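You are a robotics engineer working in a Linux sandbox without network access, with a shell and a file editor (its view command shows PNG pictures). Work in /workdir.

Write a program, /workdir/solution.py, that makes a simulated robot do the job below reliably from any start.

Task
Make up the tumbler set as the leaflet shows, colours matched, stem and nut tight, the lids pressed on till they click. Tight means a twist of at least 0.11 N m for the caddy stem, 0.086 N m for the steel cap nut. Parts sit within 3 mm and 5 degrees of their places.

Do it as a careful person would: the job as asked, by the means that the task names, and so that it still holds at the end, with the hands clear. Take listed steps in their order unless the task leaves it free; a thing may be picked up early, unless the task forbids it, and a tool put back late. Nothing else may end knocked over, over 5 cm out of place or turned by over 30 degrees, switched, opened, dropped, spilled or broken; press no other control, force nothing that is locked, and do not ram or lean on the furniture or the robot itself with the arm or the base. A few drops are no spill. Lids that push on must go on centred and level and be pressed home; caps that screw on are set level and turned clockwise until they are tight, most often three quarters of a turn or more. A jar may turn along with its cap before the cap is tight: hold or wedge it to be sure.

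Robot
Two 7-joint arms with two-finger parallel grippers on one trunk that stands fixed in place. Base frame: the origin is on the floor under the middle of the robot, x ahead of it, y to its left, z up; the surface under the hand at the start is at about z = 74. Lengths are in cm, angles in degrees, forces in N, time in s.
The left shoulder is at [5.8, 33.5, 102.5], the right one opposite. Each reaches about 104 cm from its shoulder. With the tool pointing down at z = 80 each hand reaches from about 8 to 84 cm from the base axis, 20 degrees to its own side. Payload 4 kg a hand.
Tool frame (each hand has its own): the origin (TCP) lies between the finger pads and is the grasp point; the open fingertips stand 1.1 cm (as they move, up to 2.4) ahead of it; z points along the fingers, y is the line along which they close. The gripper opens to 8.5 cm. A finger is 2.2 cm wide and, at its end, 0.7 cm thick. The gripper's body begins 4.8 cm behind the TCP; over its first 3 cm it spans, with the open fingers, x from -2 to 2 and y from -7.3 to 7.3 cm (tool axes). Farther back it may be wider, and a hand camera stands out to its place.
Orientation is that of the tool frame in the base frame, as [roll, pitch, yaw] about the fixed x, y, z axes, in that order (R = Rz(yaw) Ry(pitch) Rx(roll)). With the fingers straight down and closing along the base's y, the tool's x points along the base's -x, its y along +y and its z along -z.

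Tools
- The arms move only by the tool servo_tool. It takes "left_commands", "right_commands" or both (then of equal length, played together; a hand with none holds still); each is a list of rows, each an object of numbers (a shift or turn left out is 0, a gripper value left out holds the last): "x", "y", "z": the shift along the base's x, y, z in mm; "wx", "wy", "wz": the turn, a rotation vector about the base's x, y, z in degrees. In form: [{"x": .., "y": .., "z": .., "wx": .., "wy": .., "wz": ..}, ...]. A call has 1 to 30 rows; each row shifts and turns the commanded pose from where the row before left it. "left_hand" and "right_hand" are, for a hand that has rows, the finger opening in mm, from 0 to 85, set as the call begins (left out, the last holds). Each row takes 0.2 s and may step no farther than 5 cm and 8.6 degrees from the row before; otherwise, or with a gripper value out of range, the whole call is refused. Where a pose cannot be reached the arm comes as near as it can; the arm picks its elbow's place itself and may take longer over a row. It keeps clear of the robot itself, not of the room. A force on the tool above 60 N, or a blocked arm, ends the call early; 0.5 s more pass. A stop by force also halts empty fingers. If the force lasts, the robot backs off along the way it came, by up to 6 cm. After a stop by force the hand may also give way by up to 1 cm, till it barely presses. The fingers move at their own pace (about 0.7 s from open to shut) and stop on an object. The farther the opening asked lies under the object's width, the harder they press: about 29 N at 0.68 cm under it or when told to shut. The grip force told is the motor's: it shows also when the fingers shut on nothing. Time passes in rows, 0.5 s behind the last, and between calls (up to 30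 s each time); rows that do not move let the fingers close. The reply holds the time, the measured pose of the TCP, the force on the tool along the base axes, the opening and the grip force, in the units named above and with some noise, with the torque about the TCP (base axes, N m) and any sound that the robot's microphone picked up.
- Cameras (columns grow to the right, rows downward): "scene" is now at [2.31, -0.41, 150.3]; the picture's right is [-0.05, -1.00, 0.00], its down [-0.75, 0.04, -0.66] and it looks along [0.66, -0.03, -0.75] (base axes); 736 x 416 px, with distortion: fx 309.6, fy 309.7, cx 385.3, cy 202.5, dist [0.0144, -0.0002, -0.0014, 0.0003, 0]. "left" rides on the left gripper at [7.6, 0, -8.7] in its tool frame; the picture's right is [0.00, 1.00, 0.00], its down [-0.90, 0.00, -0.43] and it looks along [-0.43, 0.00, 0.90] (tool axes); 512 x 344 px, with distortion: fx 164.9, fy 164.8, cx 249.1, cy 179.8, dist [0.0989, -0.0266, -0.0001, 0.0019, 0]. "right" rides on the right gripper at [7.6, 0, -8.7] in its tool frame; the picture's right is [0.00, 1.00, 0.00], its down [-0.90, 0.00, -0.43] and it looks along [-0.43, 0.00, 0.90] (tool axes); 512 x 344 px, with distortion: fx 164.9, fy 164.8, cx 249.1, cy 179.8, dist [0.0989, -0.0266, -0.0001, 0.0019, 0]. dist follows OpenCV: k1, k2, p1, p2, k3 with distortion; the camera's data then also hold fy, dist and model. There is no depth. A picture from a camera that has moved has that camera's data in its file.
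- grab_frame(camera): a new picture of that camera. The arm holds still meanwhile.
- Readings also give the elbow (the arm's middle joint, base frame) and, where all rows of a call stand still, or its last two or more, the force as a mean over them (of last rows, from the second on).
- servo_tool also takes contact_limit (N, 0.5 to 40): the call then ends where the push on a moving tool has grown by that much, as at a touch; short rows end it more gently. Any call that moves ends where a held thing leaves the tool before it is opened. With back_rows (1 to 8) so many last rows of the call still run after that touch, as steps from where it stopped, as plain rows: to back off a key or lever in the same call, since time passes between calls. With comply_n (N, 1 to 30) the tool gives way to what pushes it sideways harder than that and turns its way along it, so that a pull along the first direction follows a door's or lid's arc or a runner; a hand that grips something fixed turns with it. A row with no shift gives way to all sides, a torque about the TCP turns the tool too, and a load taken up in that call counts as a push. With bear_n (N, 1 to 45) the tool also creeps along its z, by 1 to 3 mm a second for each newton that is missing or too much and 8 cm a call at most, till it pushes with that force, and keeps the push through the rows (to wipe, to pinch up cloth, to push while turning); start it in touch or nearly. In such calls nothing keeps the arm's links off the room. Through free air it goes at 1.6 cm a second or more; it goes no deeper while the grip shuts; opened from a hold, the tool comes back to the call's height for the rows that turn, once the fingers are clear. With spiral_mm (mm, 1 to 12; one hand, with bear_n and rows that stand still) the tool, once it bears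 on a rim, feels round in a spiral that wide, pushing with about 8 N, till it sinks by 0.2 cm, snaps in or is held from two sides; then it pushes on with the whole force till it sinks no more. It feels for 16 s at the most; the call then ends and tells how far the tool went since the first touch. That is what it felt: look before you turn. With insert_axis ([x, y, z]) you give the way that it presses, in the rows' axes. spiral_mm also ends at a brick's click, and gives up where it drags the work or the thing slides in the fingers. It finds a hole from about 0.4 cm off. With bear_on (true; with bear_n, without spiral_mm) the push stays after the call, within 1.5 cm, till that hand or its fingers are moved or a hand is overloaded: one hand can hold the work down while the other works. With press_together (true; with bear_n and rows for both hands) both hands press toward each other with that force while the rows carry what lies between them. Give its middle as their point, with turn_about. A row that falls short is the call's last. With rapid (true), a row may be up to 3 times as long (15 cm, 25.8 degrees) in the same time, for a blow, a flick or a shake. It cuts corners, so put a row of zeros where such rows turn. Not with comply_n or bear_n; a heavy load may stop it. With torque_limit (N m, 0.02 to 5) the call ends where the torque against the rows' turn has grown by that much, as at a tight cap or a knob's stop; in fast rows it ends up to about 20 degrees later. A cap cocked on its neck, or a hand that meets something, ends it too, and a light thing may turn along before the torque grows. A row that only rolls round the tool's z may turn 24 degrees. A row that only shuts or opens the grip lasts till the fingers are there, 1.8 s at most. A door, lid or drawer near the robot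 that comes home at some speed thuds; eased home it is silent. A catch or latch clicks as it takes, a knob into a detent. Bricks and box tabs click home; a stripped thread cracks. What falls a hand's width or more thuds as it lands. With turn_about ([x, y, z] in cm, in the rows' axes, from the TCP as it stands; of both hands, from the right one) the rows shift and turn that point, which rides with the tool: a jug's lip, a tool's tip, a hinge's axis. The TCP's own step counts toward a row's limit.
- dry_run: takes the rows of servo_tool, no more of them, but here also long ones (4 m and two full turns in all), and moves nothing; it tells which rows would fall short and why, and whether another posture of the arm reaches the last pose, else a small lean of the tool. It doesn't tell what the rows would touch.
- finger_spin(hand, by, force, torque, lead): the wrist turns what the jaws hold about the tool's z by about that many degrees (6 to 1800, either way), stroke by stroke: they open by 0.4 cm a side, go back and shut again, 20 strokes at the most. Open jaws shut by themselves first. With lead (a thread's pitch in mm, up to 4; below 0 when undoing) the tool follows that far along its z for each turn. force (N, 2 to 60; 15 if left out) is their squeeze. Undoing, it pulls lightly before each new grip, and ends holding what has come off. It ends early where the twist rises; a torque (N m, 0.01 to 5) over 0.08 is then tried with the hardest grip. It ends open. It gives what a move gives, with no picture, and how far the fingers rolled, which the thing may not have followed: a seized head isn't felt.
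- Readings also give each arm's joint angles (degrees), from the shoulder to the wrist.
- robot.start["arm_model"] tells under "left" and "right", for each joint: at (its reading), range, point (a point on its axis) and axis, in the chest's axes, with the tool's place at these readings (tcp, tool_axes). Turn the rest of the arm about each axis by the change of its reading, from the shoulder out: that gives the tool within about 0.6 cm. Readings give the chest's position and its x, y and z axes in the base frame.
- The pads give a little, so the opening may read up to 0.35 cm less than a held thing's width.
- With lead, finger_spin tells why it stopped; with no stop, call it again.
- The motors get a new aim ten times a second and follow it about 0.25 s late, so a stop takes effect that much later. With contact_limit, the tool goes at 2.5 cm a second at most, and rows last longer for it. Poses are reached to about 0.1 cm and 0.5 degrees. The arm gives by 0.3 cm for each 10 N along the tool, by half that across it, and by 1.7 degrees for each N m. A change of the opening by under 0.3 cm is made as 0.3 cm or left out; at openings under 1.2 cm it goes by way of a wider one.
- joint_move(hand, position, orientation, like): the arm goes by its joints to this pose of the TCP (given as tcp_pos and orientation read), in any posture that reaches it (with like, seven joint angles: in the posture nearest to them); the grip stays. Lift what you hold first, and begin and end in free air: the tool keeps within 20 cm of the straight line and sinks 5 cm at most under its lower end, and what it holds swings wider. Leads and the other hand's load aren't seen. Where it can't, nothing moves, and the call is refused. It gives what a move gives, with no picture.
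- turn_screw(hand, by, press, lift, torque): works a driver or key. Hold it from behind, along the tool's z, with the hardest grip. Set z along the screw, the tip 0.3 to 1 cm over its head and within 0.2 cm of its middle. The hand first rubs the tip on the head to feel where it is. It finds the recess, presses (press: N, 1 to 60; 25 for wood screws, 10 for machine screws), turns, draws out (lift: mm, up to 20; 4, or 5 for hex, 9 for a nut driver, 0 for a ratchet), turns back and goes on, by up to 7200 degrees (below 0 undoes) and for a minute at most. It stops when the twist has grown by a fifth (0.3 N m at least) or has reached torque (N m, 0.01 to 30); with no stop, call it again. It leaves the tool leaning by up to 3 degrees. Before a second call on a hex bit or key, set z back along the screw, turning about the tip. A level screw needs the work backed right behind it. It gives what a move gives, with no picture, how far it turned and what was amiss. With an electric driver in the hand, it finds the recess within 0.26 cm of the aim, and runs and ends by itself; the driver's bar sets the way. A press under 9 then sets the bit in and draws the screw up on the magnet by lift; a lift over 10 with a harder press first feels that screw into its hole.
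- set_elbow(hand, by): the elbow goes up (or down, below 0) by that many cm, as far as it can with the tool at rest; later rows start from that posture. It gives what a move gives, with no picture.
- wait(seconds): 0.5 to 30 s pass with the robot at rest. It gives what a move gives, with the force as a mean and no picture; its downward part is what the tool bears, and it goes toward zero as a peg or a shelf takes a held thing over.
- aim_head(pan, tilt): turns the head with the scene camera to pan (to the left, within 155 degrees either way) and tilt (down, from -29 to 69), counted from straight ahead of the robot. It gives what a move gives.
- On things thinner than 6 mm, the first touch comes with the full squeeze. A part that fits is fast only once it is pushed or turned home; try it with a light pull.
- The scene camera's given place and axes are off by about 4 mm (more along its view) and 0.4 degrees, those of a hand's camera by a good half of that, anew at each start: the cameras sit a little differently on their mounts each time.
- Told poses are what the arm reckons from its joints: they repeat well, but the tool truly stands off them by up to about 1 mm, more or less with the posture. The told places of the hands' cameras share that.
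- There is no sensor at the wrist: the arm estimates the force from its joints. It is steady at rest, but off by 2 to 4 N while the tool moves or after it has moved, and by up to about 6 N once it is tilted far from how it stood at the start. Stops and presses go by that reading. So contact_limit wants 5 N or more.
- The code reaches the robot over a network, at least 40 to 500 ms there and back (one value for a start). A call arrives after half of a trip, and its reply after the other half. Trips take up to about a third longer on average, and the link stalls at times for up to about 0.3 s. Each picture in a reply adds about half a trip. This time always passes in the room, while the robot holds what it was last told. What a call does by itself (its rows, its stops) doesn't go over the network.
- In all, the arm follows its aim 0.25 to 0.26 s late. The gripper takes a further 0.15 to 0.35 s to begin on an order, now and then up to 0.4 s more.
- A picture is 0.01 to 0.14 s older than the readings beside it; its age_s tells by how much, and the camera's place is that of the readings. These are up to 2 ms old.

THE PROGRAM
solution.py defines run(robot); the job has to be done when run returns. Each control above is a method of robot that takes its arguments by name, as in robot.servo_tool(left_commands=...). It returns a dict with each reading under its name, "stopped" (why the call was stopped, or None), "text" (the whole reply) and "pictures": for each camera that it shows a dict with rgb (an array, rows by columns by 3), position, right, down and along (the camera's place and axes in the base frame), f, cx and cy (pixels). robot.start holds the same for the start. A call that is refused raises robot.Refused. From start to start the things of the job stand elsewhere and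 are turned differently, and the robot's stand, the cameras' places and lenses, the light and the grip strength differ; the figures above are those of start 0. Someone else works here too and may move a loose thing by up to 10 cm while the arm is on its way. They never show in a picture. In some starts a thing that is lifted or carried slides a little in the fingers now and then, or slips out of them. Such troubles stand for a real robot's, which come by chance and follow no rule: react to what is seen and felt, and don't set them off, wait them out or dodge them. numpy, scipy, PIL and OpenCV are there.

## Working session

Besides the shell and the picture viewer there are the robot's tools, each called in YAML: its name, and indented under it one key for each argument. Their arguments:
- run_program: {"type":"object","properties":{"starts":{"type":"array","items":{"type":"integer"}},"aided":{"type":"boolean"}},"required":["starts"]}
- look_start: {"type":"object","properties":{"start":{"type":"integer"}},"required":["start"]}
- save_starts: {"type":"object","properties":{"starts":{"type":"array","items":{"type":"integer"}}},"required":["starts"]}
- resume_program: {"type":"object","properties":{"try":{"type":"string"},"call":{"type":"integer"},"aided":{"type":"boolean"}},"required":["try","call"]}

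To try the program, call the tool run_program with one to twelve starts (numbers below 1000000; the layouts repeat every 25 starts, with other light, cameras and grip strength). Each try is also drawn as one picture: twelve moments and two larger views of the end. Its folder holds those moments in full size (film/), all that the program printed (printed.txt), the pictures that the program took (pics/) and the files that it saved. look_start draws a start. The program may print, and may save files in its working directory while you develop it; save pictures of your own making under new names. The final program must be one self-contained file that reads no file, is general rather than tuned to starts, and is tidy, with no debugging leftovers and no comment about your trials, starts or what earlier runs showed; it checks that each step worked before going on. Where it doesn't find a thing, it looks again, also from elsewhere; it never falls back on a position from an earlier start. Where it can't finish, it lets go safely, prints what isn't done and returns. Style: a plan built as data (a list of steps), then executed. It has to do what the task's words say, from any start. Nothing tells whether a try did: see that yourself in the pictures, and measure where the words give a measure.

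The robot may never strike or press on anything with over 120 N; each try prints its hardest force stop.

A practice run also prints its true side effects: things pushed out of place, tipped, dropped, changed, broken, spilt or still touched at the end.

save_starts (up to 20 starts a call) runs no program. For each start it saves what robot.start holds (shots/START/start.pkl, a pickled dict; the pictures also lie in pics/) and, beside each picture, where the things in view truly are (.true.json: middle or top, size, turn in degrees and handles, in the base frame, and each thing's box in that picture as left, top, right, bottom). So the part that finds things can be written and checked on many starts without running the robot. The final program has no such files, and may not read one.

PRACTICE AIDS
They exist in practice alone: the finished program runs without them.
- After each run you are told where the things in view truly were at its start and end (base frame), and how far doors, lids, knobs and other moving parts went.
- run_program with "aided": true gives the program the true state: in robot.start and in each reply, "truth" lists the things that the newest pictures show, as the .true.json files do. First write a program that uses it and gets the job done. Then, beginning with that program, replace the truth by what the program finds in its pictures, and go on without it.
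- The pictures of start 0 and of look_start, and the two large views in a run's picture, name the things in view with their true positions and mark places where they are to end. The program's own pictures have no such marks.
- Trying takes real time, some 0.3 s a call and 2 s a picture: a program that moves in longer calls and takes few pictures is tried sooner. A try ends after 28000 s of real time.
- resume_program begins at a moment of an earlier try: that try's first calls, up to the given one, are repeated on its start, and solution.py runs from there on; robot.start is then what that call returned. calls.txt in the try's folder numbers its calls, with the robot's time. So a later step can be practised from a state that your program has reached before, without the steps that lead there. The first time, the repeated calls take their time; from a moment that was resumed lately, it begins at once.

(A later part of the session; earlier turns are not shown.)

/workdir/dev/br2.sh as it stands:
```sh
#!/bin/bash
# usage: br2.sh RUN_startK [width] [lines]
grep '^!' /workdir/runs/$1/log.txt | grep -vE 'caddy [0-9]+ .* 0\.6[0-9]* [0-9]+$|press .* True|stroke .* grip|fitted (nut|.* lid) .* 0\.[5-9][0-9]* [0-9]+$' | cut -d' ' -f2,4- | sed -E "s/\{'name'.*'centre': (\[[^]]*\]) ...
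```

run_program:
  starts: [11,12,14,18,19,20,21,22,23,24]
  aided: true

```text
start 11: the program ran to its end; ended at 2214 s after 1226 calls; force stops 0; side effects: none; picture: runs/043_start11/film.png
truly, at the start (base frame, cm): tumbler caddy middle [67.6, 0.0, 75.6], turned -90.0 degrees; teal silicone boot middle [62.6, 30.9, 75.9], turned -78.0 degrees; teal tumbler middle [69.5, 25.2, 79.3], turned -103.0 degrees; steel straw middle [74.0, -16.8, 81.7], turned -93.0 degrees; orange silicone boot middle [53.2, 37.7, 75.9], turned 56.0 degrees; orange tumbler middle [76.1, 25.5, 79.3], turned -90.0 degrees; steel straw middle [73.7, -22.0, 81.7], turned -93.0 degrees; green silicone boot middle [60.9, 22.5, 75.9], turned -90.0 degrees; green tumbler middle [64.6, 40.0, 79.3], turned 110.0 degrees; steel straw middle [73.5, -27.2, 81.7], turned -93.0 degrees; purple silicone boot middle [53.0, 23.1, 75.9], turned -13.0 degrees; purple tumbler middle [76.1, 32.3, 79.3], turned -78.0 degrees; steel straw middle [73.2, -32.4, 81.7], turned -93.0 degrees; round caddy grip middle [66.8, -32.2, 75.5], turned -175.0 degrees; teal tumbler lid middle [56.4, -30.8, 75.4], turned 170.0 degrees; orange tumbler lid middle [64.6, -16.6, 75.4], turned 87.0 degrees
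truly, at the end (base frame, cm): tumbler caddy middle [58.0, 0.0, 75.6], turned -90.0 degrees; teal silicone boot middle [53.7, 4.5, 76.5], turned -117.0 degrees; teal tumbler middle [53.7, 4.6, 80.3], turned -154.0 degrees; steel straw middle [62.5, 4.6, 83.2], turned -173.0 degrees; orange silicone boot middle [53.7, -4.4, 76.5], turned 88.0 degrees; orange tumbler middle [53.7, -4.3, 80.3], turned -100.0 degrees; steel straw middle [62.6, -4.3, 83.2], turned -89.0 degrees; green silicone boot middle [62.5, -4.4, 76.5], turned -79.0 degrees; green tumbler middle [62.6, -4.3, 80.3], turned 78.0 degrees; steel straw middle [53.6, -4.4, 83.2], turned -47.0 degrees; purple silicone boot middle [62.5, 4.5, 76.5], turned 0.0 degrees; purple tumbler middle [62.5, 4.5, 80.3], turned -116.0 degrees; steel straw middle [57.5, -13.5, 75.5], turned 49.0 degrees; round caddy grip middle [58.0, 0.0, 92.0], turned -148.0 degrees; teal tumbler lid middle [53.7, 4.6, 85.3], turned -175.0 degrees; orange tumbler lid middle [53.7, -4.3, 85.3], turned 72.0 degrees
63 set the stem on its stud: the stem slipped out (on purpose)
590 put the near left boot in: the teal boot slipped out (on purpose)
663 put the far right tumbler in: the green tumbler slipped out (on purpose)
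750 put the near left tumbler in: the teal tumbler slipped out (on purpose)
1011 put the near left straw in: the straw slipped out of the fingers
1095 put the near left straw in: the straw is not to be found
1154 put the near left straw in: the straw is not to be found
1223 put the near left straw in: the straw is not to be found
1226 Not done: put the near left straw in; take the hands away

start 12: the program ran to its end; ended at 1138 s after 564 calls; force stops 0; side effects: none; picture: runs/043_start12/film.png
truly, at the start (base frame, cm): tumbler caddy middle [65.8, -0.6, 75.6], turned -87.0 degrees; teal silicone boot middle [60.9, 33.5, 75.9], turned -90.0 degrees; teal tumbler middle [68.4, 25.5, 79.3], turned -90.0 degrees; steel straw middle [75.1, -18.0, 81.7], turned -90.0 degrees; orange silicone boot middle [53.4, 33.5, 75.9], turned -90.0 degrees; orange tumbler middle [76.1, 25.5, 79.3], turned -90.0 degrees; steel straw middle [75.1, -23.2, 81.7], turned -90.0 degrees; green silicone boot middle [60.9, 22.5, 75.9], turned -90.0 degrees; green tumbler middle [68.5, 35.0, 79.3], turned -179.0 degrees; steel straw middle [75.1, -28.4, 81.7], turned -90.0 degrees; purple silicone boot middle [53.4, 22.5, 75.9], turned -90.0 degrees; purple tumbler middle [76.1, 36.5, 79.3], turned -90.0 degrees; steel straw middle [75.1, -33.6, 81.7], turned -90.0 degrees; round caddy grip middle [69.3, -46.0, 74.9], turned -90.0 degrees; teal tumbler lid middle [57.0, -28.7, 75.4], turned -104.0 degrees; orange tumbler lid middle [63.3, -17.8, 75.4], turned -75.0 degrees
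truly, at the end (base frame, cm): tumbler caddy middle [58.0, -0.7, 75.6], turned -87.0 degrees; teal silicone boot middle [60.9, 33.5, 75.9], turned -90.0 degrees; teal tumbler middle [68.4, 25.5, 79.3], turned -90.0 degrees; steel straw middle [75.1, -18.0, 81.7], turned -90.0 degrees; orange silicone boot middle [53.4, 33.5, 75.9], turned -90.0 degrees; orange tumbler middle [76.1, 25.5, 79.3], turned -90.0 degrees; steel straw middle [75.1, -23.2, 81.7], turned -90.0 degrees; green silicone boot middle [60.9, 22.5, 75.9], turned -90.0 degrees; green tumbler middle [68.5, 35.0, 79.3], turned -179.0 degrees; steel straw middle [75.1, -28.4, 81.7], turned -90.0 degrees; purple silicone boot middle [53.4, 22.5, 75.9], turned -90.0 degrees; purple tumbler middle [76.1, 36.5, 79.3], turned -90.0 degrees; steel straw middle [75.1, -33.6, 81.7], turned -90.0 degrees; round caddy grip middle [58.0, -0.7, 92.0], turned -44.0 degrees; teal tumbler lid middle [57.0, -28.7, 75.4], turned -105.0 degrees; orange tumbler lid middle [63.3, -17.8, 75.4], turned -75.0 degrees
63 set the stem on its stud: the stem slipped out (on purpose)
339 set the cap nut on: the nut slipped out (on purpose)
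417 set the cap nut on: the nut is not to be found
501 set the cap nut on: the nut is not to be found
561 set the cap nut on: the nut is not to be found
564 Not done: set the cap nut on; screw the cap nut tight; put the far left boot in; put the far right boot in; put the near right boot in; put the near left boot i

start 14: the program ran to its end; ended at 2084 s after 1034 calls; force stops 0; side effects: none; picture: runs/043_start14/film.png
truly, at the start (base frame, cm): tumbler caddy middle [67.6, -10.0, 75.6], turned -90.0 degrees; teal silicone boot middle [60.9, 23.5, 75.9], turned -90.0 degrees; teal tumbler middle [68.4, 15.5, 79.3], turned -90.0 degrees; steel straw middle [74.9, -28.6, 81.7], turned -94.0 degrees; orange silicone boot middle [53.1, 28.7, 75.9], turned -118.0 degrees; orange tumbler middle [83.5, 15.4, 78.7], turned 101.0 degrees; steel straw middle [74.6, -33.8, 81.7], turned -94.0 degrees; green silicone boot middle [60.9, 12.5, 75.9], turned -90.0 degrees; green tumbler middle [67.1, 26.3, 79.3], turned -79.0 degrees; steel straw middle [74.2, -38.9, 81.7], turned -94.0 degrees; purple silicone boot middle [53.9, 11.7, 75.9], turned 112.0 degrees; purple tumbler middle [76.1, 26.5, 79.3], turned -90.0 degrees; steel straw middle [73.9, -44.1, 81.7], turned -94.0 degrees; round caddy grip middle [67.0, -49.3, 75.5], turned 7.0 degrees; teal tumbler lid middle [64.2, -41.1, 75.4], turned -86.0 degrees; orange tumbler lid middle [61.8, -29.2, 75.4], turned -94.0 degrees
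truly, at the end (base frame, cm): tumbler caddy middle [57.9, -9.9, 75.6], turned -91.0 degrees; teal silicone boot middle [53.6, -5.4, 76.5], turned 141.0 degrees; teal tumbler middle [53.7, -5.4, 80.3], turned -126.0 degrees; steel straw middle [62.4, -5.6, 83.2], turned -18.0 degrees; orange silicone boot middle [53.4, -14.2, 76.5], turned 140.0 degrees; orange tumbler middle [53.4, -14.1, 80.3], turned -85.0 degrees; steel straw middle [62.2, -14.2, 83.2], turned -42.0 degrees; green silicone boot middle [62.2, -14.3, 76.5], turned -81.0 degrees; green tumbler middle [62.2, -14.3, 80.3], turned 35.0 degrees; steel straw middle [53.3, -14.1, 83.2], turned -37.0 degrees; purple silicone boot middle [62.4, -5.6, 76.5], turned -166.0 degrees; purple tumbler middle [62.5, -5.6, 80.3], turned -154.0 degrees; steel straw middle [53.6, -5.4, 83.2], turned -30.0 degrees; round caddy grip middle [57.9, -9.9, 92.0], turned 41.0 degrees; teal tumbler lid middle [53.7, -5.4, 85.3], turned -54.0 degrees; orange tumbler lid middle [53.4, -14.1, 85.3], turned -20.0 degrees
245 set the cap nut on: the nut slipped out (on purpose)
606 put the near left boot in: the teal boot slipped out (on purpose)
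689 put the far right tumbler in: the green tumbler slipped out (on purpose)
745 put the near right tumbler in: the orange tumbler slipped out (on purpose)
1034 The tumbler set is made up.

start 18: the program ran to its end; ended at 1816 s after 1007 calls; force stops 0; side effects: none; picture: runs/043_start18/film.png
truly, at the start (base frame, cm): tumbler caddy middle [66.6, -1.7, 75.6], turned -96.0 degrees; teal silicone boot middle [76.3, 36.3, 75.9], turned 120.0 degrees; teal tumbler middle [68.4, 25.5, 79.3], turned -90.0 degrees; steel straw middle [75.1, -18.0, 81.7], turned -90.0 degrees; orange silicone boot middle [53.4, 33.5, 75.9], turned -90.0 degrees; orange tumbler middle [76.1, 25.5, 79.3], turned -90.0 degrees; steel straw middle [75.1, -23.2, 81.7], turned -90.0 degrees; green silicone boot middle [60.9, 22.5, 75.9], turned -90.0 degrees; green tumbler middle [67.9, 38.9, 79.3], turned -177.0 degrees; steel straw middle [75.1, -28.4, 81.7], turned -90.0 degrees; purple silicone boot middle [62.0, 29.4, 75.9], turned 10.0 degrees; purple tumbler middle [54.3, 40.8, 79.3], turned -109.0 degrees; steel straw middle [75.1, -33.6, 81.7], turned -90.0 degrees; round caddy grip middle [69.9, -40.5, 75.5], turned 169.0 degrees; teal tumbler lid middle [68.5, -30.4, 75.4], turned -112.0 degrees; orange tumbler lid middle [60.2, -19.2, 75.4], turned 134.0 degrees
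truly, at the end (base frame, cm): tumbler caddy middle [58.0, -1.7, 75.6], turned -96.0 degrees; teal silicone boot middle [54.0, 3.2, 76.5], turned 52.0 degrees; teal tumbler middle [54.0, 3.3, 80.3], turned -125.0 degrees; steel straw middle [62.8, 2.3, 83.2], turned -26.0 degrees; orange silicone boot middle [53.1, -5.5, 76.5], turned -99.0 degrees; orange tumbler middle [53.1, -5.5, 80.3], turned -113.0 degrees; steel straw middle [62.0, -6.7, 83.2], turned -61.0 degrees; green silicone boot middle [61.9, -6.6, 76.5], turned -81.0 degrees; green tumbler middle [62.0, -6.6, 80.3], turned 31.0 degrees; steel straw middle [53.1, -5.5, 83.2], turned -39.0 degrees; purple silicone boot middle [62.8, 2.3, 76.5], turned -5.0 degrees; purple tumbler middle [62.9, 2.3, 80.3], turned -136.0 degrees; steel straw middle [54.0, 3.3, 83.2], turned -43.0 degrees; round caddy grip middle [58.0, -1.6, 92.0], turned -124.0 degrees; teal tumbler lid middle [54.0, 3.3, 85.3], turned -93.0 degrees; orange tumbler lid middle [53.1, -5.5, 85.3], turned -152.0 degrees
17 find the kit and draw the caddy near: the caddy's rings are not where they were seen
555 put the near right boot in: the orange boot slipped out (on purpose)
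639 put the far left tumbler in: the purple tumbler slipped out (on purpose)
693 put the far right tumbler in: the green tumbler slipped out (on purpose)
1007 The tumbler set is made up.

start 19: the program ran to its end; ended at 2105 s after 1141 calls; force stops 0; side effects: none; picture: runs/043_start19/film.png
truly, at the start (base frame, cm): tumbler caddy middle [64.5, -0.2, 75.6], turned -90.0 degrees; teal silicone boot middle [76.2, 34.6, 75.9], turned 127.0 degrees; teal tumbler middle [68.4, 25.5, 79.3], turned -90.0 degrees; steel straw middle [75.1, -18.0, 81.7], turned -90.0 degrees; orange silicone boot middle [60.6, 40.0, 75.9], turned -83.0 degrees; orange tumbler middle [76.1, 25.5, 79.3], turned -90.0 degrees; steel straw middle [75.1, -23.2, 81.7], turned -90.0 degrees; green silicone boot middle [60.9, 22.5, 75.9], turned -90.0 degrees; green tumbler middle [61.9, 33.2, 79.3], turned 174.0 degrees; steel straw middle [75.1, -28.4, 81.7], turned -90.0 degrees; purple silicone boot middle [52.2, 19.3, 75.9], turned 138.0 degrees; purple tumbler middle [54.3, 29.5, 79.3], turned 100.0 degrees; steel straw middle [75.1, -33.6, 81.7], turned -90.0 degrees; round caddy grip middle [65.7, -46.0, 74.9], turned 17.0 degrees; teal tumbler lid middle [68.3, -33.4, 75.4], turned 21.0 degrees; orange tumbler lid middle [63.7, -17.8, 75.4], turned -119.0 degrees
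truly, at the end (base frame, cm): tumbler caddy middle [57.8, -0.3, 75.6], turned -90.0 degrees; teal silicone boot middle [53.4, 4.2, 76.5], turned 98.0 degrees; teal tumbler middle [53.5, 4.3, 80.3], turned -138.0 degrees; steel straw middle [62.3, 4.2, 83.2], turned -140.0 degrees; orange silicone boot middle [53.4, -4.6, 76.5], turned 86.0 degrees; orange tumbler middle [53.4, -4.6, 80.3], turned -93.0 degrees; steel straw middle [62.1, -4.6, 83.2], turned -57.0 degrees; green silicone boot middle [62.1, -4.6, 76.5], turned -82.0 degrees; green tumbler middle [62.1, -4.6, 80.3], turned -178.0 degrees; steel straw middle [53.3, -4.6, 83.2], turned -42.0 degrees; purple silicone boot middle [62.3, 4.2, 76.5], turned -138.0 degrees; purple tumbler middle [62.3, 4.2, 80.3], turned -142.0 degrees; steel straw middle [53.5, 4.3, 83.2], turned -49.0 degrees; round caddy grip middle [57.8, -0.3, 92.0], turned 47.0 degrees; teal tumbler lid middle [53.5, 4.3, 85.3], turned 25.0 degrees; orange tumbler lid middle [53.4, -4.6, 85.3], turned -127.0 degrees
248 slide the grip on: the grip slipped out (on purpose)
597 put the near left boot in: the teal boot slipped out (on purpose)
657 put the far left tumbler in: the purple tumbler slipped out (on purpose)
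777 put the far right tumbler in: the caddy is not where it was
846 put the near left tumbler in: the teal tumbler slipped out (on purpose)
878 put the near left tumbler in: the left hand did not get through: out of reach
1141 The tumbler set is made up.

start 20: the program ran to its end; ended at 972 s after 452 calls; force stops 0; side effects: none; picture: runs/043_start20/film.png
truly, at the start (base frame, cm): tumbler caddy middle [67.1, -6.6, 75.6], turned -90.0 degrees; teal silicone boot middle [60.9, 28.5, 75.9], turned -90.0 degrees; teal tumbler middle [68.4, 20.5, 79.3], turned -90.0 degrees; steel straw middle [73.9, -21.9, 81.7], turned -94.0 degrees; orange silicone boot middle [53.4, 28.5, 75.9], turned -90.0 degrees; orange tumbler middle [76.1, 20.5, 79.3], turned -90.0 degrees; steel straw middle [73.5, -27.1, 81.7], turned -94.0 degrees; green silicone boot middle [61.6, 19.9, 75.9], turned -66.0 degrees; green tumbler middle [69.8, 29.5, 79.3], turned -144.0 degrees; steel straw middle [73.2, -32.3, 81.7], turned -94.0 degrees; purple silicone boot middle [53.4, 17.5, 75.9], turned -90.0 degrees; purple tumbler middle [77.3, 34.6, 79.3], turned 60.0 degrees; steel straw middle [72.9, -37.5, 81.7], turned -94.0 degrees; round caddy grip middle [57.0, -37.1, 75.5], turned 14.0 degrees; teal tumbler lid middle [51.2, -27.1, 75.4], turned 174.0 degrees; orange tumbler lid middle [61.2, -21.0, 75.4], turned 43.0 degrees
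truly, at the end (base frame, cm): tumbler caddy middle [57.9, -6.5, 75.6], turned -90.0 degrees; teal silicone boot middle [60.9, 28.5, 75.9], turned -90.0 degrees; teal tumbler middle [68.4, 20.5, 79.3], turned -90.0 degrees; steel straw middle [73.9, -21.9, 81.7], turned -94.0 degrees; orange silicone boot middle [53.4, 28.5, 75.9], turned -90.0 degrees; orange tumbler middle [76.1, 20.5, 79.3], turned -90.0 degrees; steel straw middle [73.5, -27.1, 81.7], turned -94.0 degrees; green silicone boot middle [61.6, 19.9, 75.9], turned -66.0 degrees; green tumbler middle [69.8, 29.5, 79.3], turned -144.0 degrees; steel straw middle [73.2, -32.3, 81.7], turned -94.0 degrees; purple silicone boot middle [53.4, 17.5, 75.9], turned -90.0 degrees; purple tumbler middle [77.3, 34.6, 79.3], turned 60.0 degrees; steel straw middle [72.9, -37.5, 81.7], turned -94.0 degrees; round caddy grip middle [57.9, -6.4, 92.0], turned 24.0 degrees; teal tumbler lid middle [51.2, -27.1, 75.4], turned 174.0 degrees; orange tumbler lid middle [61.2, -21.0, 75.4], turned 43.0 degrees
64 set the stem on its stud: the stem slipped out (on purpose)
295 set the cap nut on: the nut slipped out (on purpose)
304 screw the cap nut tight: the nut is not on its thread
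415 screw the cap nut tight: the nut is not to be found
432 screw the cap nut tight: neither hand can take the nut
449 screw the cap nut tight: neither hand can take the nut
452 Not done: screw the cap nut tight; put the far left boot in; put the far right boot in; put the near right boot in; put the near left boot in; put the far left

start 21: the program ran to its end; ended at 1571 s after 804 calls; force stops 0; side effects: none; picture: runs/043_start21/film.png
truly, at the start (base frame, cm): tumbler caddy middle [67.6, 5.0, 75.6], turned -90.0 degrees; teal silicone boot middle [61.7, 40.7, 75.9], turned -162.0 degrees; teal tumbler middle [68.4, 30.5, 79.3], turned -90.0 degrees; steel straw middle [76.0, -11.9, 81.7], turned -95.0 degrees; orange silicone boot middle [52.1, 34.4, 75.9], turned 92.0 degrees; orange tumbler middle [76.1, 30.5, 79.3], turned -90.0 degrees; steel straw middle [75.5, -17.1, 81.7], turned -95.0 degrees; green silicone boot middle [60.9, 27.5, 75.9], turned -90.0 degrees; green tumbler middle [53.4, 45.1, 79.3], turned -24.0 degrees; steel straw middle [75.1, -22.3, 81.7], turned -95.0 degrees; purple silicone boot middle [53.3, 25.9, 75.9], turned 133.0 degrees; purple tumbler middle [74.9, 42.7, 79.3], turned -31.0 degrees; steel straw middle [74.6, -27.5, 81.7], turned -95.0 degrees; round caddy grip middle [64.5, -41.1, 74.9], turned -41.0 degrees; teal tumbler lid middle [65.0, -31.7, 75.4], turned 104.0 degrees; orange tumbler lid middle [62.9, -12.3, 75.4], turned -95.0 degrees
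truly, at the end (base frame, cm): tumbler caddy middle [58.0, 5.0, 75.6], turned -90.0 degrees; teal silicone boot middle [53.5, 9.5, 76.5], turned 66.0 degrees; teal tumbler middle [68.4, 30.5, 79.3], turned -90.0 degrees; steel straw middle [76.0, -11.9, 81.7], turned -95.0 degrees; orange silicone boot middle [53.5, 0.6, 76.5], turned 130.0 degrees; orange tumbler middle [70.7, 10.3, 76.1], turned -4.0 degrees; steel straw middle [75.5, -17.1, 81.7], turned -95.0 degrees; green silicone boot middle [62.4, 0.7, 76.5], turned -64.0 degrees; green tumbler middle [62.4, 0.8, 80.3], turned -159.0 degrees; steel straw middle [75.1, -22.3, 81.7], turned -95.0 degrees; purple silicone boot middle [62.4, 9.4, 76.5], turned 129.0 degrees; purple tumbler middle [62.5, 9.3, 80.3], turned -96.0 degrees; steel straw middle [74.6, -27.5, 81.7], turned -95.0 degrees; round caddy grip middle [57.9, 5.0, 92.0], turned 0.0 degrees; teal tumbler lid middle [65.0, -31.7, 75.4], turned 104.0 degrees; orange tumbler lid middle [62.9, -12.3, 75.4], turned -95.0 degrees
257 set the cap nut on: the nut slipped out (on purpose)
524 put the far right boot in: the green boot slipped out (on purpose)
645 put the far right tumbler in: the green tumbler slipped out (on purpose)
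747 put the near right tumbler in: the orange tumbler slipped out (on purpose)
761 put the near right tumbler in: neither hand can take the orange tumbler
785 put the near right tumbler in: neither hand can take the orange tumbler
801 put the near right tumbler in: neither hand can take the orange tumbler
804 Not done: put the near right tumbler in; put the near left tumbler in; put the far left lid in; press the far left lid till it clicks; put the far right lid in;

start 22: the program ran to its end; ended at 678 s after 368 calls; force stops 0; side effects: none; picture: runs/043_start22/film.png
truly, at the start (base frame, cm): tumbler caddy middle [67.6, -10.0, 75.6], turned -90.0 degrees; teal silicone boot middle [60.9, 23.5, 75.9], turned -90.0 degrees; teal tumbler middle [68.4, 15.5, 79.3], turned -90.0 degrees; steel straw middle [74.3, -25.1, 81.7], turned -87.0 degrees; orange silicone boot middle [53.4, 23.5, 75.9], turned -90.0 degrees; orange tumbler middle [76.1, 15.5, 79.3], turned -90.0 degrees; steel straw middle [74.6, -30.3, 81.7], turned -87.0 degrees; green silicone boot middle [61.9, 15.8, 75.9], turned 159.0 degrees; green tumbler middle [68.3, 28.8, 79.3], turned 21.0 degrees; steel straw middle [74.8, -35.5, 81.7], turned -87.0 degrees; purple silicone boot middle [53.4, 12.5, 75.9], turned -90.0 degrees; purple tumbler middle [77.2, 29.4, 79.3], turned -172.0 degrees; steel straw middle [75.0, -40.7, 81.7], turned -87.0 degrees; round caddy grip middle [66.0, -45.1, 75.5], turned -7.0 degrees; teal tumbler lid middle [65.4, -37.1, 75.4], turned -155.0 degrees; orange tumbler lid middle [69.6, -24.2, 75.4], turned -156.0 degrees
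truly, at the end (base frame, cm): tumbler caddy middle [58.0, -10.1, 75.6], turned -90.0 degrees; teal silicone boot middle [60.9, 23.5, 75.9], turned -90.0 degrees; teal tumbler middle [68.4, 15.5, 79.3], turned -90.0 degrees; steel straw middle [74.1, -25.3, 81.7], turned -88.0 degrees; orange silicone boot middle [53.4, 23.5, 75.9], turned -90.0 degrees; orange tumbler middle [76.1, 15.5, 79.3], turned -90.0 degrees; steel straw middle [74.2, -30.5, 81.7], turned -88.0 degrees; green silicone boot middle [61.9, 15.8, 75.9], turned 159.0 degrees; green tumbler middle [68.3, 28.8, 79.3], turned 21.0 degrees; steel straw middle [74.4, -35.7, 81.7], turned -88.0 degrees; purple silicone boot middle [53.4, 12.5, 75.9], turned -90.0 degrees; purple tumbler middle [77.2, 29.4, 79.3], turned -172.0 degrees; steel straw middle [74.5, -40.9, 81.7], turned -88.0 degrees; round caddy grip middle [58.0, -10.1, 92.1], turned 1.0 degrees; teal tumbler lid middle [64.9, -37.2, 75.4], turned -156.0 degrees; orange tumbler lid middle [69.9, -0.2, 74.8], turned -70.0 degrees
66 set the stem on its stud: the stem slipped out (on purpose)
280 set the cap nut on: the nut slipped out (on purpose)
287 screw the cap nut tight: the right hand does not get to its place
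296 screw the cap nut tight: the nut is not on its thread
347 screw the cap nut tight: neither hand can take the nut
364 screw the cap nut tight: neither hand can take the nut
368 Not done: screw the cap nut tight; put the far left boot in; put the far right boot in; put the near right boot in; put the near left boot in; put the far left

start 23: the program ran to its end; ended at 1071 s after 615 calls; force stops 0; side effects: none; picture: runs/043_start23/film.png
truly, at the start (base frame, cm): tumbler caddy middle [64.4, -1.7, 75.6], turned -102.0 degrees; teal silicone boot middle [53.7, 40.5, 75.9], turned 12.0 degrees; teal tumbler middle [68.4, 25.5, 79.3], turned -90.0 degrees; steel straw middle [73.5, -17.3, 81.7], turned -87.0 degrees; orange silicone boot middle [59.0, 32.0, 75.9], turned -158.0 degrees; orange tumbler middle [76.1, 25.5, 79.3], turned -90.0 degrees; steel straw middle [73.7, -22.5, 81.7], turned -87.0 degrees; green silicone boot middle [60.9, 22.5, 75.9], turned -90.0 degrees; green tumbler middle [67.4, 38.4, 79.3], turned -97.0 degrees; steel straw middle [74.0, -27.7, 81.7], turned -87.0 degrees; purple silicone boot middle [53.4, 22.5, 75.9], turned -90.0 degrees; purple tumbler middle [73.9, 40.3, 79.3], turned -7.0 degrees; steel straw middle [74.3, -32.9, 81.7], turned -87.0 degrees; round caddy grip middle [67.6, -25.2, 75.5], turned 13.0 degrees; teal tumbler lid middle [66.9, -38.7, 75.4], turned -5.0 degrees; orange tumbler lid middle [67.1, -16.7, 75.4], turned -103.0 degrees
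truly, at the end (base frame, cm): tumbler caddy middle [58.1, 2.2, 75.6], turned -105.0 degrees; teal silicone boot middle [53.7, 40.5, 75.9], turned 12.0 degrees; teal tumbler middle [68.4, 25.5, 79.3], turned -90.0 degrees; steel straw middle [73.7, -17.3, 81.7], turned -87.0 degrees; orange silicone boot middle [59.0, 32.0, 75.9], turned -158.0 degrees; orange tumbler middle [76.1, 25.5, 79.3], turned -90.0 degrees; steel straw middle [73.9, -22.5, 81.7], turned -87.0 degrees; green silicone boot middle [61.3, -3.6, 77.6], turned -65.0 degrees; green tumbler middle [67.4, 38.4, 79.3], turned -97.0 degrees; steel straw middle [74.2, -27.7, 81.7], turned -87.0 degrees; purple silicone boot middle [63.6, 5.3, 76.5], turned -63.0 degrees; purple tumbler middle [73.9, 40.3, 79.3], turned -7.0 degrees; steel straw middle [74.5, -32.9, 81.7], turned -87.0 degrees; round caddy grip middle [58.1, 2.2, 92.0], turned 37.0 degrees; teal tumbler lid middle [67.1, -38.7, 75.4], turned -6.0 degrees; orange tumbler lid middle [67.4, -16.7, 75.4], turned -103.0 degrees
17 find the kit and draw the caddy near: the caddy's rings are not where they were seen
81 set the stem on its stud: the stem slipped out (on purpose)
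549 put the far right boot in: the green boot slipped out (on purpose)
565 put the far right boot in: neither hand can take the green boot
599 put the far right boot in: neither hand can take the green boot
612 put the far right boot in: neither hand can take the green boot
615 Not done: put the far right boot in; put the near right boot in; put the near left boot in; put the far left tumbler in; put the far right tumbler in; put the n

start 24: the program ran to its end; ended at 2018 s after 977 calls; force stops 0; side effects: tb cup orange on the floor; picture: runs/043_start24/film.png
truly, at the start (base frame, cm): tumbler caddy middle [66.4, -1.3, 75.6], turned -85.0 degrees; teal silicone boot middle [60.1, 31.0, 75.9], turned 160.0 degrees; teal tumbler middle [68.4, 25.5, 79.3], turned -90.0 degrees; steel straw middle [76.0, -16.6, 81.7], turned -90.0 degrees; orange silicone boot middle [52.5, 37.1, 75.9], turned 101.0 degrees; orange tumbler middle [82.5, 25.6, 78.7], turned 33.0 degrees; steel straw middle [76.0, -21.8, 81.7], turned -90.0 degrees; green silicone boot middle [60.9, 22.5, 75.9], turned -90.0 degrees; green tumbler middle [68.4, 36.5, 79.3], turned -90.0 degrees; steel straw middle [76.0, -27.0, 81.7], turned -90.0 degrees; purple silicone boot middle [53.4, 22.5, 75.9], turned -90.0 degrees; purple tumbler middle [74.8, 33.0, 79.3], turned -179.0 degrees; steel straw middle [75.9, -32.2, 81.7], turned -90.0 degrees; round caddy grip middle [70.1, -30.1, 75.5], turned 116.0 degrees; teal tumbler lid middle [60.9, -35.7, 75.4], turned 53.0 degrees; orange tumbler lid middle [70.3, -16.3, 75.4], turned -6.0 degrees
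truly, at the end (base frame, cm): tumbler caddy middle [58.1, -1.3, 75.6], turned -85.0 degrees; teal silicone boot middle [53.3, 2.7, 76.5], turned 135.0 degrees; teal tumbler middle [68.4, 25.5, 79.3], turned -90.0 degrees; steel straw middle [76.0, -16.6, 81.7], turned -90.0 degrees; orange silicone boot middle [54.1, -6.1, 76.5], turned 13.0 degrees; orange tumbler middle [-2.3, -28.0, 2.1], turned -90.0 degrees; steel straw middle [76.0, -21.8, 81.7], turned -90.0 degrees; green silicone boot middle [62.8, -5.4, 76.5], turned -69.0 degrees; green tumbler middle [62.8, -5.5, 80.3], turned -62.0 degrees; steel straw middle [76.0, -27.0, 81.7], turned -90.0 degrees; purple silicone boot middle [62.1, 3.4, 76.5], turned -74.0 degrees; purple tumbler middle [62.2, 3.4, 80.3], turned 140.0 degrees; steel straw middle [76.0, -32.2, 81.7], turned -90.0 degrees; round caddy grip middle [58.1, -1.4, 92.0], turned 136.0 degrees; teal tumbler lid middle [60.9, -35.7, 75.4], turned 53.0 degrees; orange tumbler lid middle [70.3, -16.3, 75.4], turned -6.0 degrees
66 set the stem on its stud: the stem slipped out (on purpose)
600 put the near right boot in: the orange boot slipped out (on purpose)
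701 put the far right tumbler in: the green tumbler slipped out (on purpose)
814 put the near right tumbler in: the orange tumbler slipped out (on purpose)
863 put the near right tumbler in: the orange tumbler is not to be found
913 put the near right tumbler in: the orange tumbler is not to be found
974 put the near right tumbler in: the orange tumbler is not to be found
977 Not done: put the near right tumbler in; put the near left tumbler in; put the far left lid in; press the far left lid till it clicks; put the far right lid in;
```

```bash
cd /workdir; for s in 12 20 22; do echo "== $s"; bash dev/br2.sh 043_start$s 120 300 | sed -n '/DROP nut/,$p' | head -14; done
```

```text
== 12
338 DROP nut [58.49 -3.14 96.25] 21/24
339 PRINT set the cap nut on: the nut slipped out (on purpose)
354 study nut [66.4 -16.4 75.25] [64.39 -15.07 75.53] [0.06 1. -0. ] 0.4 89 3
375 study nut [75.6 -20. 75.25] [75.55 -18.15 75.6 ] [0.42 0.02 -0.91] 0.73 26 3
390 study nut [74.4 -25.2 75.25] [75.51 -23.13 75.53] [-0.17 0.98 -0. ] 1.0 5 3
405 study nut [68.8 2.4 75.25] [66.8 3.46 74.93] [1. 0.01 -0. ] 0.23 64 3
417 study nut [68.8 -3.6 75.25] [66.94 -1.84 74.94] [0. -0. 1.] 0.45 62 3
417 PRINT set the cap nut on: the nut is not to be found
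432 study nut [74. -25.2 75.25] [73.54 -23.94 75.53] [0.96 0.28 -0. ] 0.42 40 3
453 study nut [75.6 -20. 75.25] [74.82 -18.21 75.53] [0.04 1. 0. ] 0.38 78 3
464 study nut [54. -14.8 74.8] [54.24 -13.95 74.93] [0.46 0.89 -0. ] 0.34 149 3
476 study nut [58.4 -2. 75.25] [57.73 -1.14 77.13] [-0.58 -0.81 0. ] 0.58 43 3
489 study nut [68.8 2.4 75.25] [66.49 2.94 74.93] [0.96 -0.28 -0. ] 0.4 50 3
501 study nut [68.8 -3.6 75.25] [67.01 -5.07 74.98] [0.23 0.25 -0.94] 0.4 70 3
== 20
294 DROP nut [59.16 -7.97 96.39] 17/20
295 PRINT set the cap nut on: the nut slipped out (on purpose)
304 PRINT screw the cap nut tight: the nut is not on its thread
319 study nut [74.8 -19.6 75.25] [76.12 -18.11 74.93] [0.08 1. 0. ] 0.42 161 3
333 study nut [72.8 -24. 75.25] [73.97 -22.08 75.54] [0. -0. 1.] 0.64 14 3
350 study nut [56.4 16.4 75.25] [55.01 16.25 75.53] [-1. -0.01 0. ] 0.37 49 3
361 study nut [63.6 10. 75.4] [62.6 9.2 74.93] [-0.45 -0.89 0. ] 0.31 148 3
374 study nut [55.6 26. 75.25] [57.59 28.21 75.53] [-0.93 0.37 0. ] 0.27 66 3
390 study nut [74.8 -29.2 75.25] [73. -27.3 75.6] [-0.01 -0.41 -0.91] 0.41 22 3
403 study nut [68.8 -4.4 75.25] [66.65 -2.01 74.93] [0.96 0.29 0. ] 0.38 68 3
415 study nut [72. 17.6 75.25] [74.14 18.41 75.53] [-0.76 -0.65 -0. ] 0.22 74 3
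415 PRINT screw the cap nut tight: the nut is not to be found
432 study nut [75.2 -20. 75.25] [74.28 -19.87 75.53] [-0.07 -1. 0. ] 0.57 165 3
432 PRINT screw the cap nut tight: neither hand can take the nut
== 22
279 DROP nut [57.34 -11.22 97.02] 15/18
280 PRINT set the cap nut on: the nut slipped out (on purpose)
287 PRINT screw the cap nut tight: the right hand does not get to its place
296 PRINT screw the cap nut tight: the nut is not on its thread
315 study nut [72.8 -27.2 75.25] [74.32 -25.5 75.53] [-0.27 0.96 0. ] 0.72 64 3
327 study nut [76. -23.2 75.25] [74.32 -23.25 75.53] [0.02 -1. -0. ] 0.7 132 3
343 put down orange lid [70. -0.16 74. ] 0 [69.94 -0.82 77.08 -90. 19.01 0. ]
347 PRINT screw the cap nut tight: neither hand can take the nut
364 study nut [75.6 -22.8 75.25] [73.94 -23.27 75.53] [0.03 -1. 0. ] 0.61 119 3
364 PRINT screw the cap nut tight: neither hand can take the nut
368 PRINT Not done: screw the cap nut tight; put the far left boot in; put the far right boot in; put the near right boo
```

```bash
cd /workdir; ls; ls dev | head -100; wc -l src/*.py; cat dev/build.sh
```

```text
__pycache__
dev
pics
runs
shots
solution.py
src
start0
base0.py
br2.sh
brief.sh
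build.sh
cam.py
e1.py
e10.py
e11.py
e12.py
e13.py
e14.py
e15.py
e16.py
e17.py
e18.py
e19.py
e2.py
e20.py
e21.py
e22.py
e23.py
e3.py
e4.py
e5.py
e6.py
e7.py
e8.py
e9.py
e_drop.py
e_drop2.py
e_flip.py
e_nut.py
e_slip.py
ed.py
ex.py
fake.py
kin.py
lg.sh
lib.py
m.png
m2.png
m_right2.npy
meas.py
mont.py
plan_all.sh
show.py
sol_034.py
src_034
src_035
src_036
src_038
src_039
src_040
src_v1
t_any.py
t_cal.py
t_cal2.py
t_chart.py
t_ends.py
t_ends2.py
t_ends3.py
t_fallen.py
t_load.py
t_load2.py
t_load3.py
t_load4.py
t_nut.py
t_plan.py
t_route.py
t_scene.py
t_seat.py
t_shape.py
t_sight.py
t_stem.py
t_study.py
t_study2.py
tail_exp.py
tail_run.py
truths.py
truths.txt
   353 src/10_head.py
   594 src/20_vision.py
   300 src/30_arm.py
   140 src/40_room.py
   140 src/50_bench.py
   892 src/60_job.py
    54 src/70_plan.py
  2473 total
#!/bin/bash
# usage: build.sh [tail files...]   (no tails: final build, LOG lines stripped)
cd /workdir
if [ $# -eq 0 ]; then cat src/[0-9]*.py | grep -v '^ *LOG(' > solution.py; else cat src/[0-9]*.py "$@" > solution.py; fi
python -m py_compile solution.py
```

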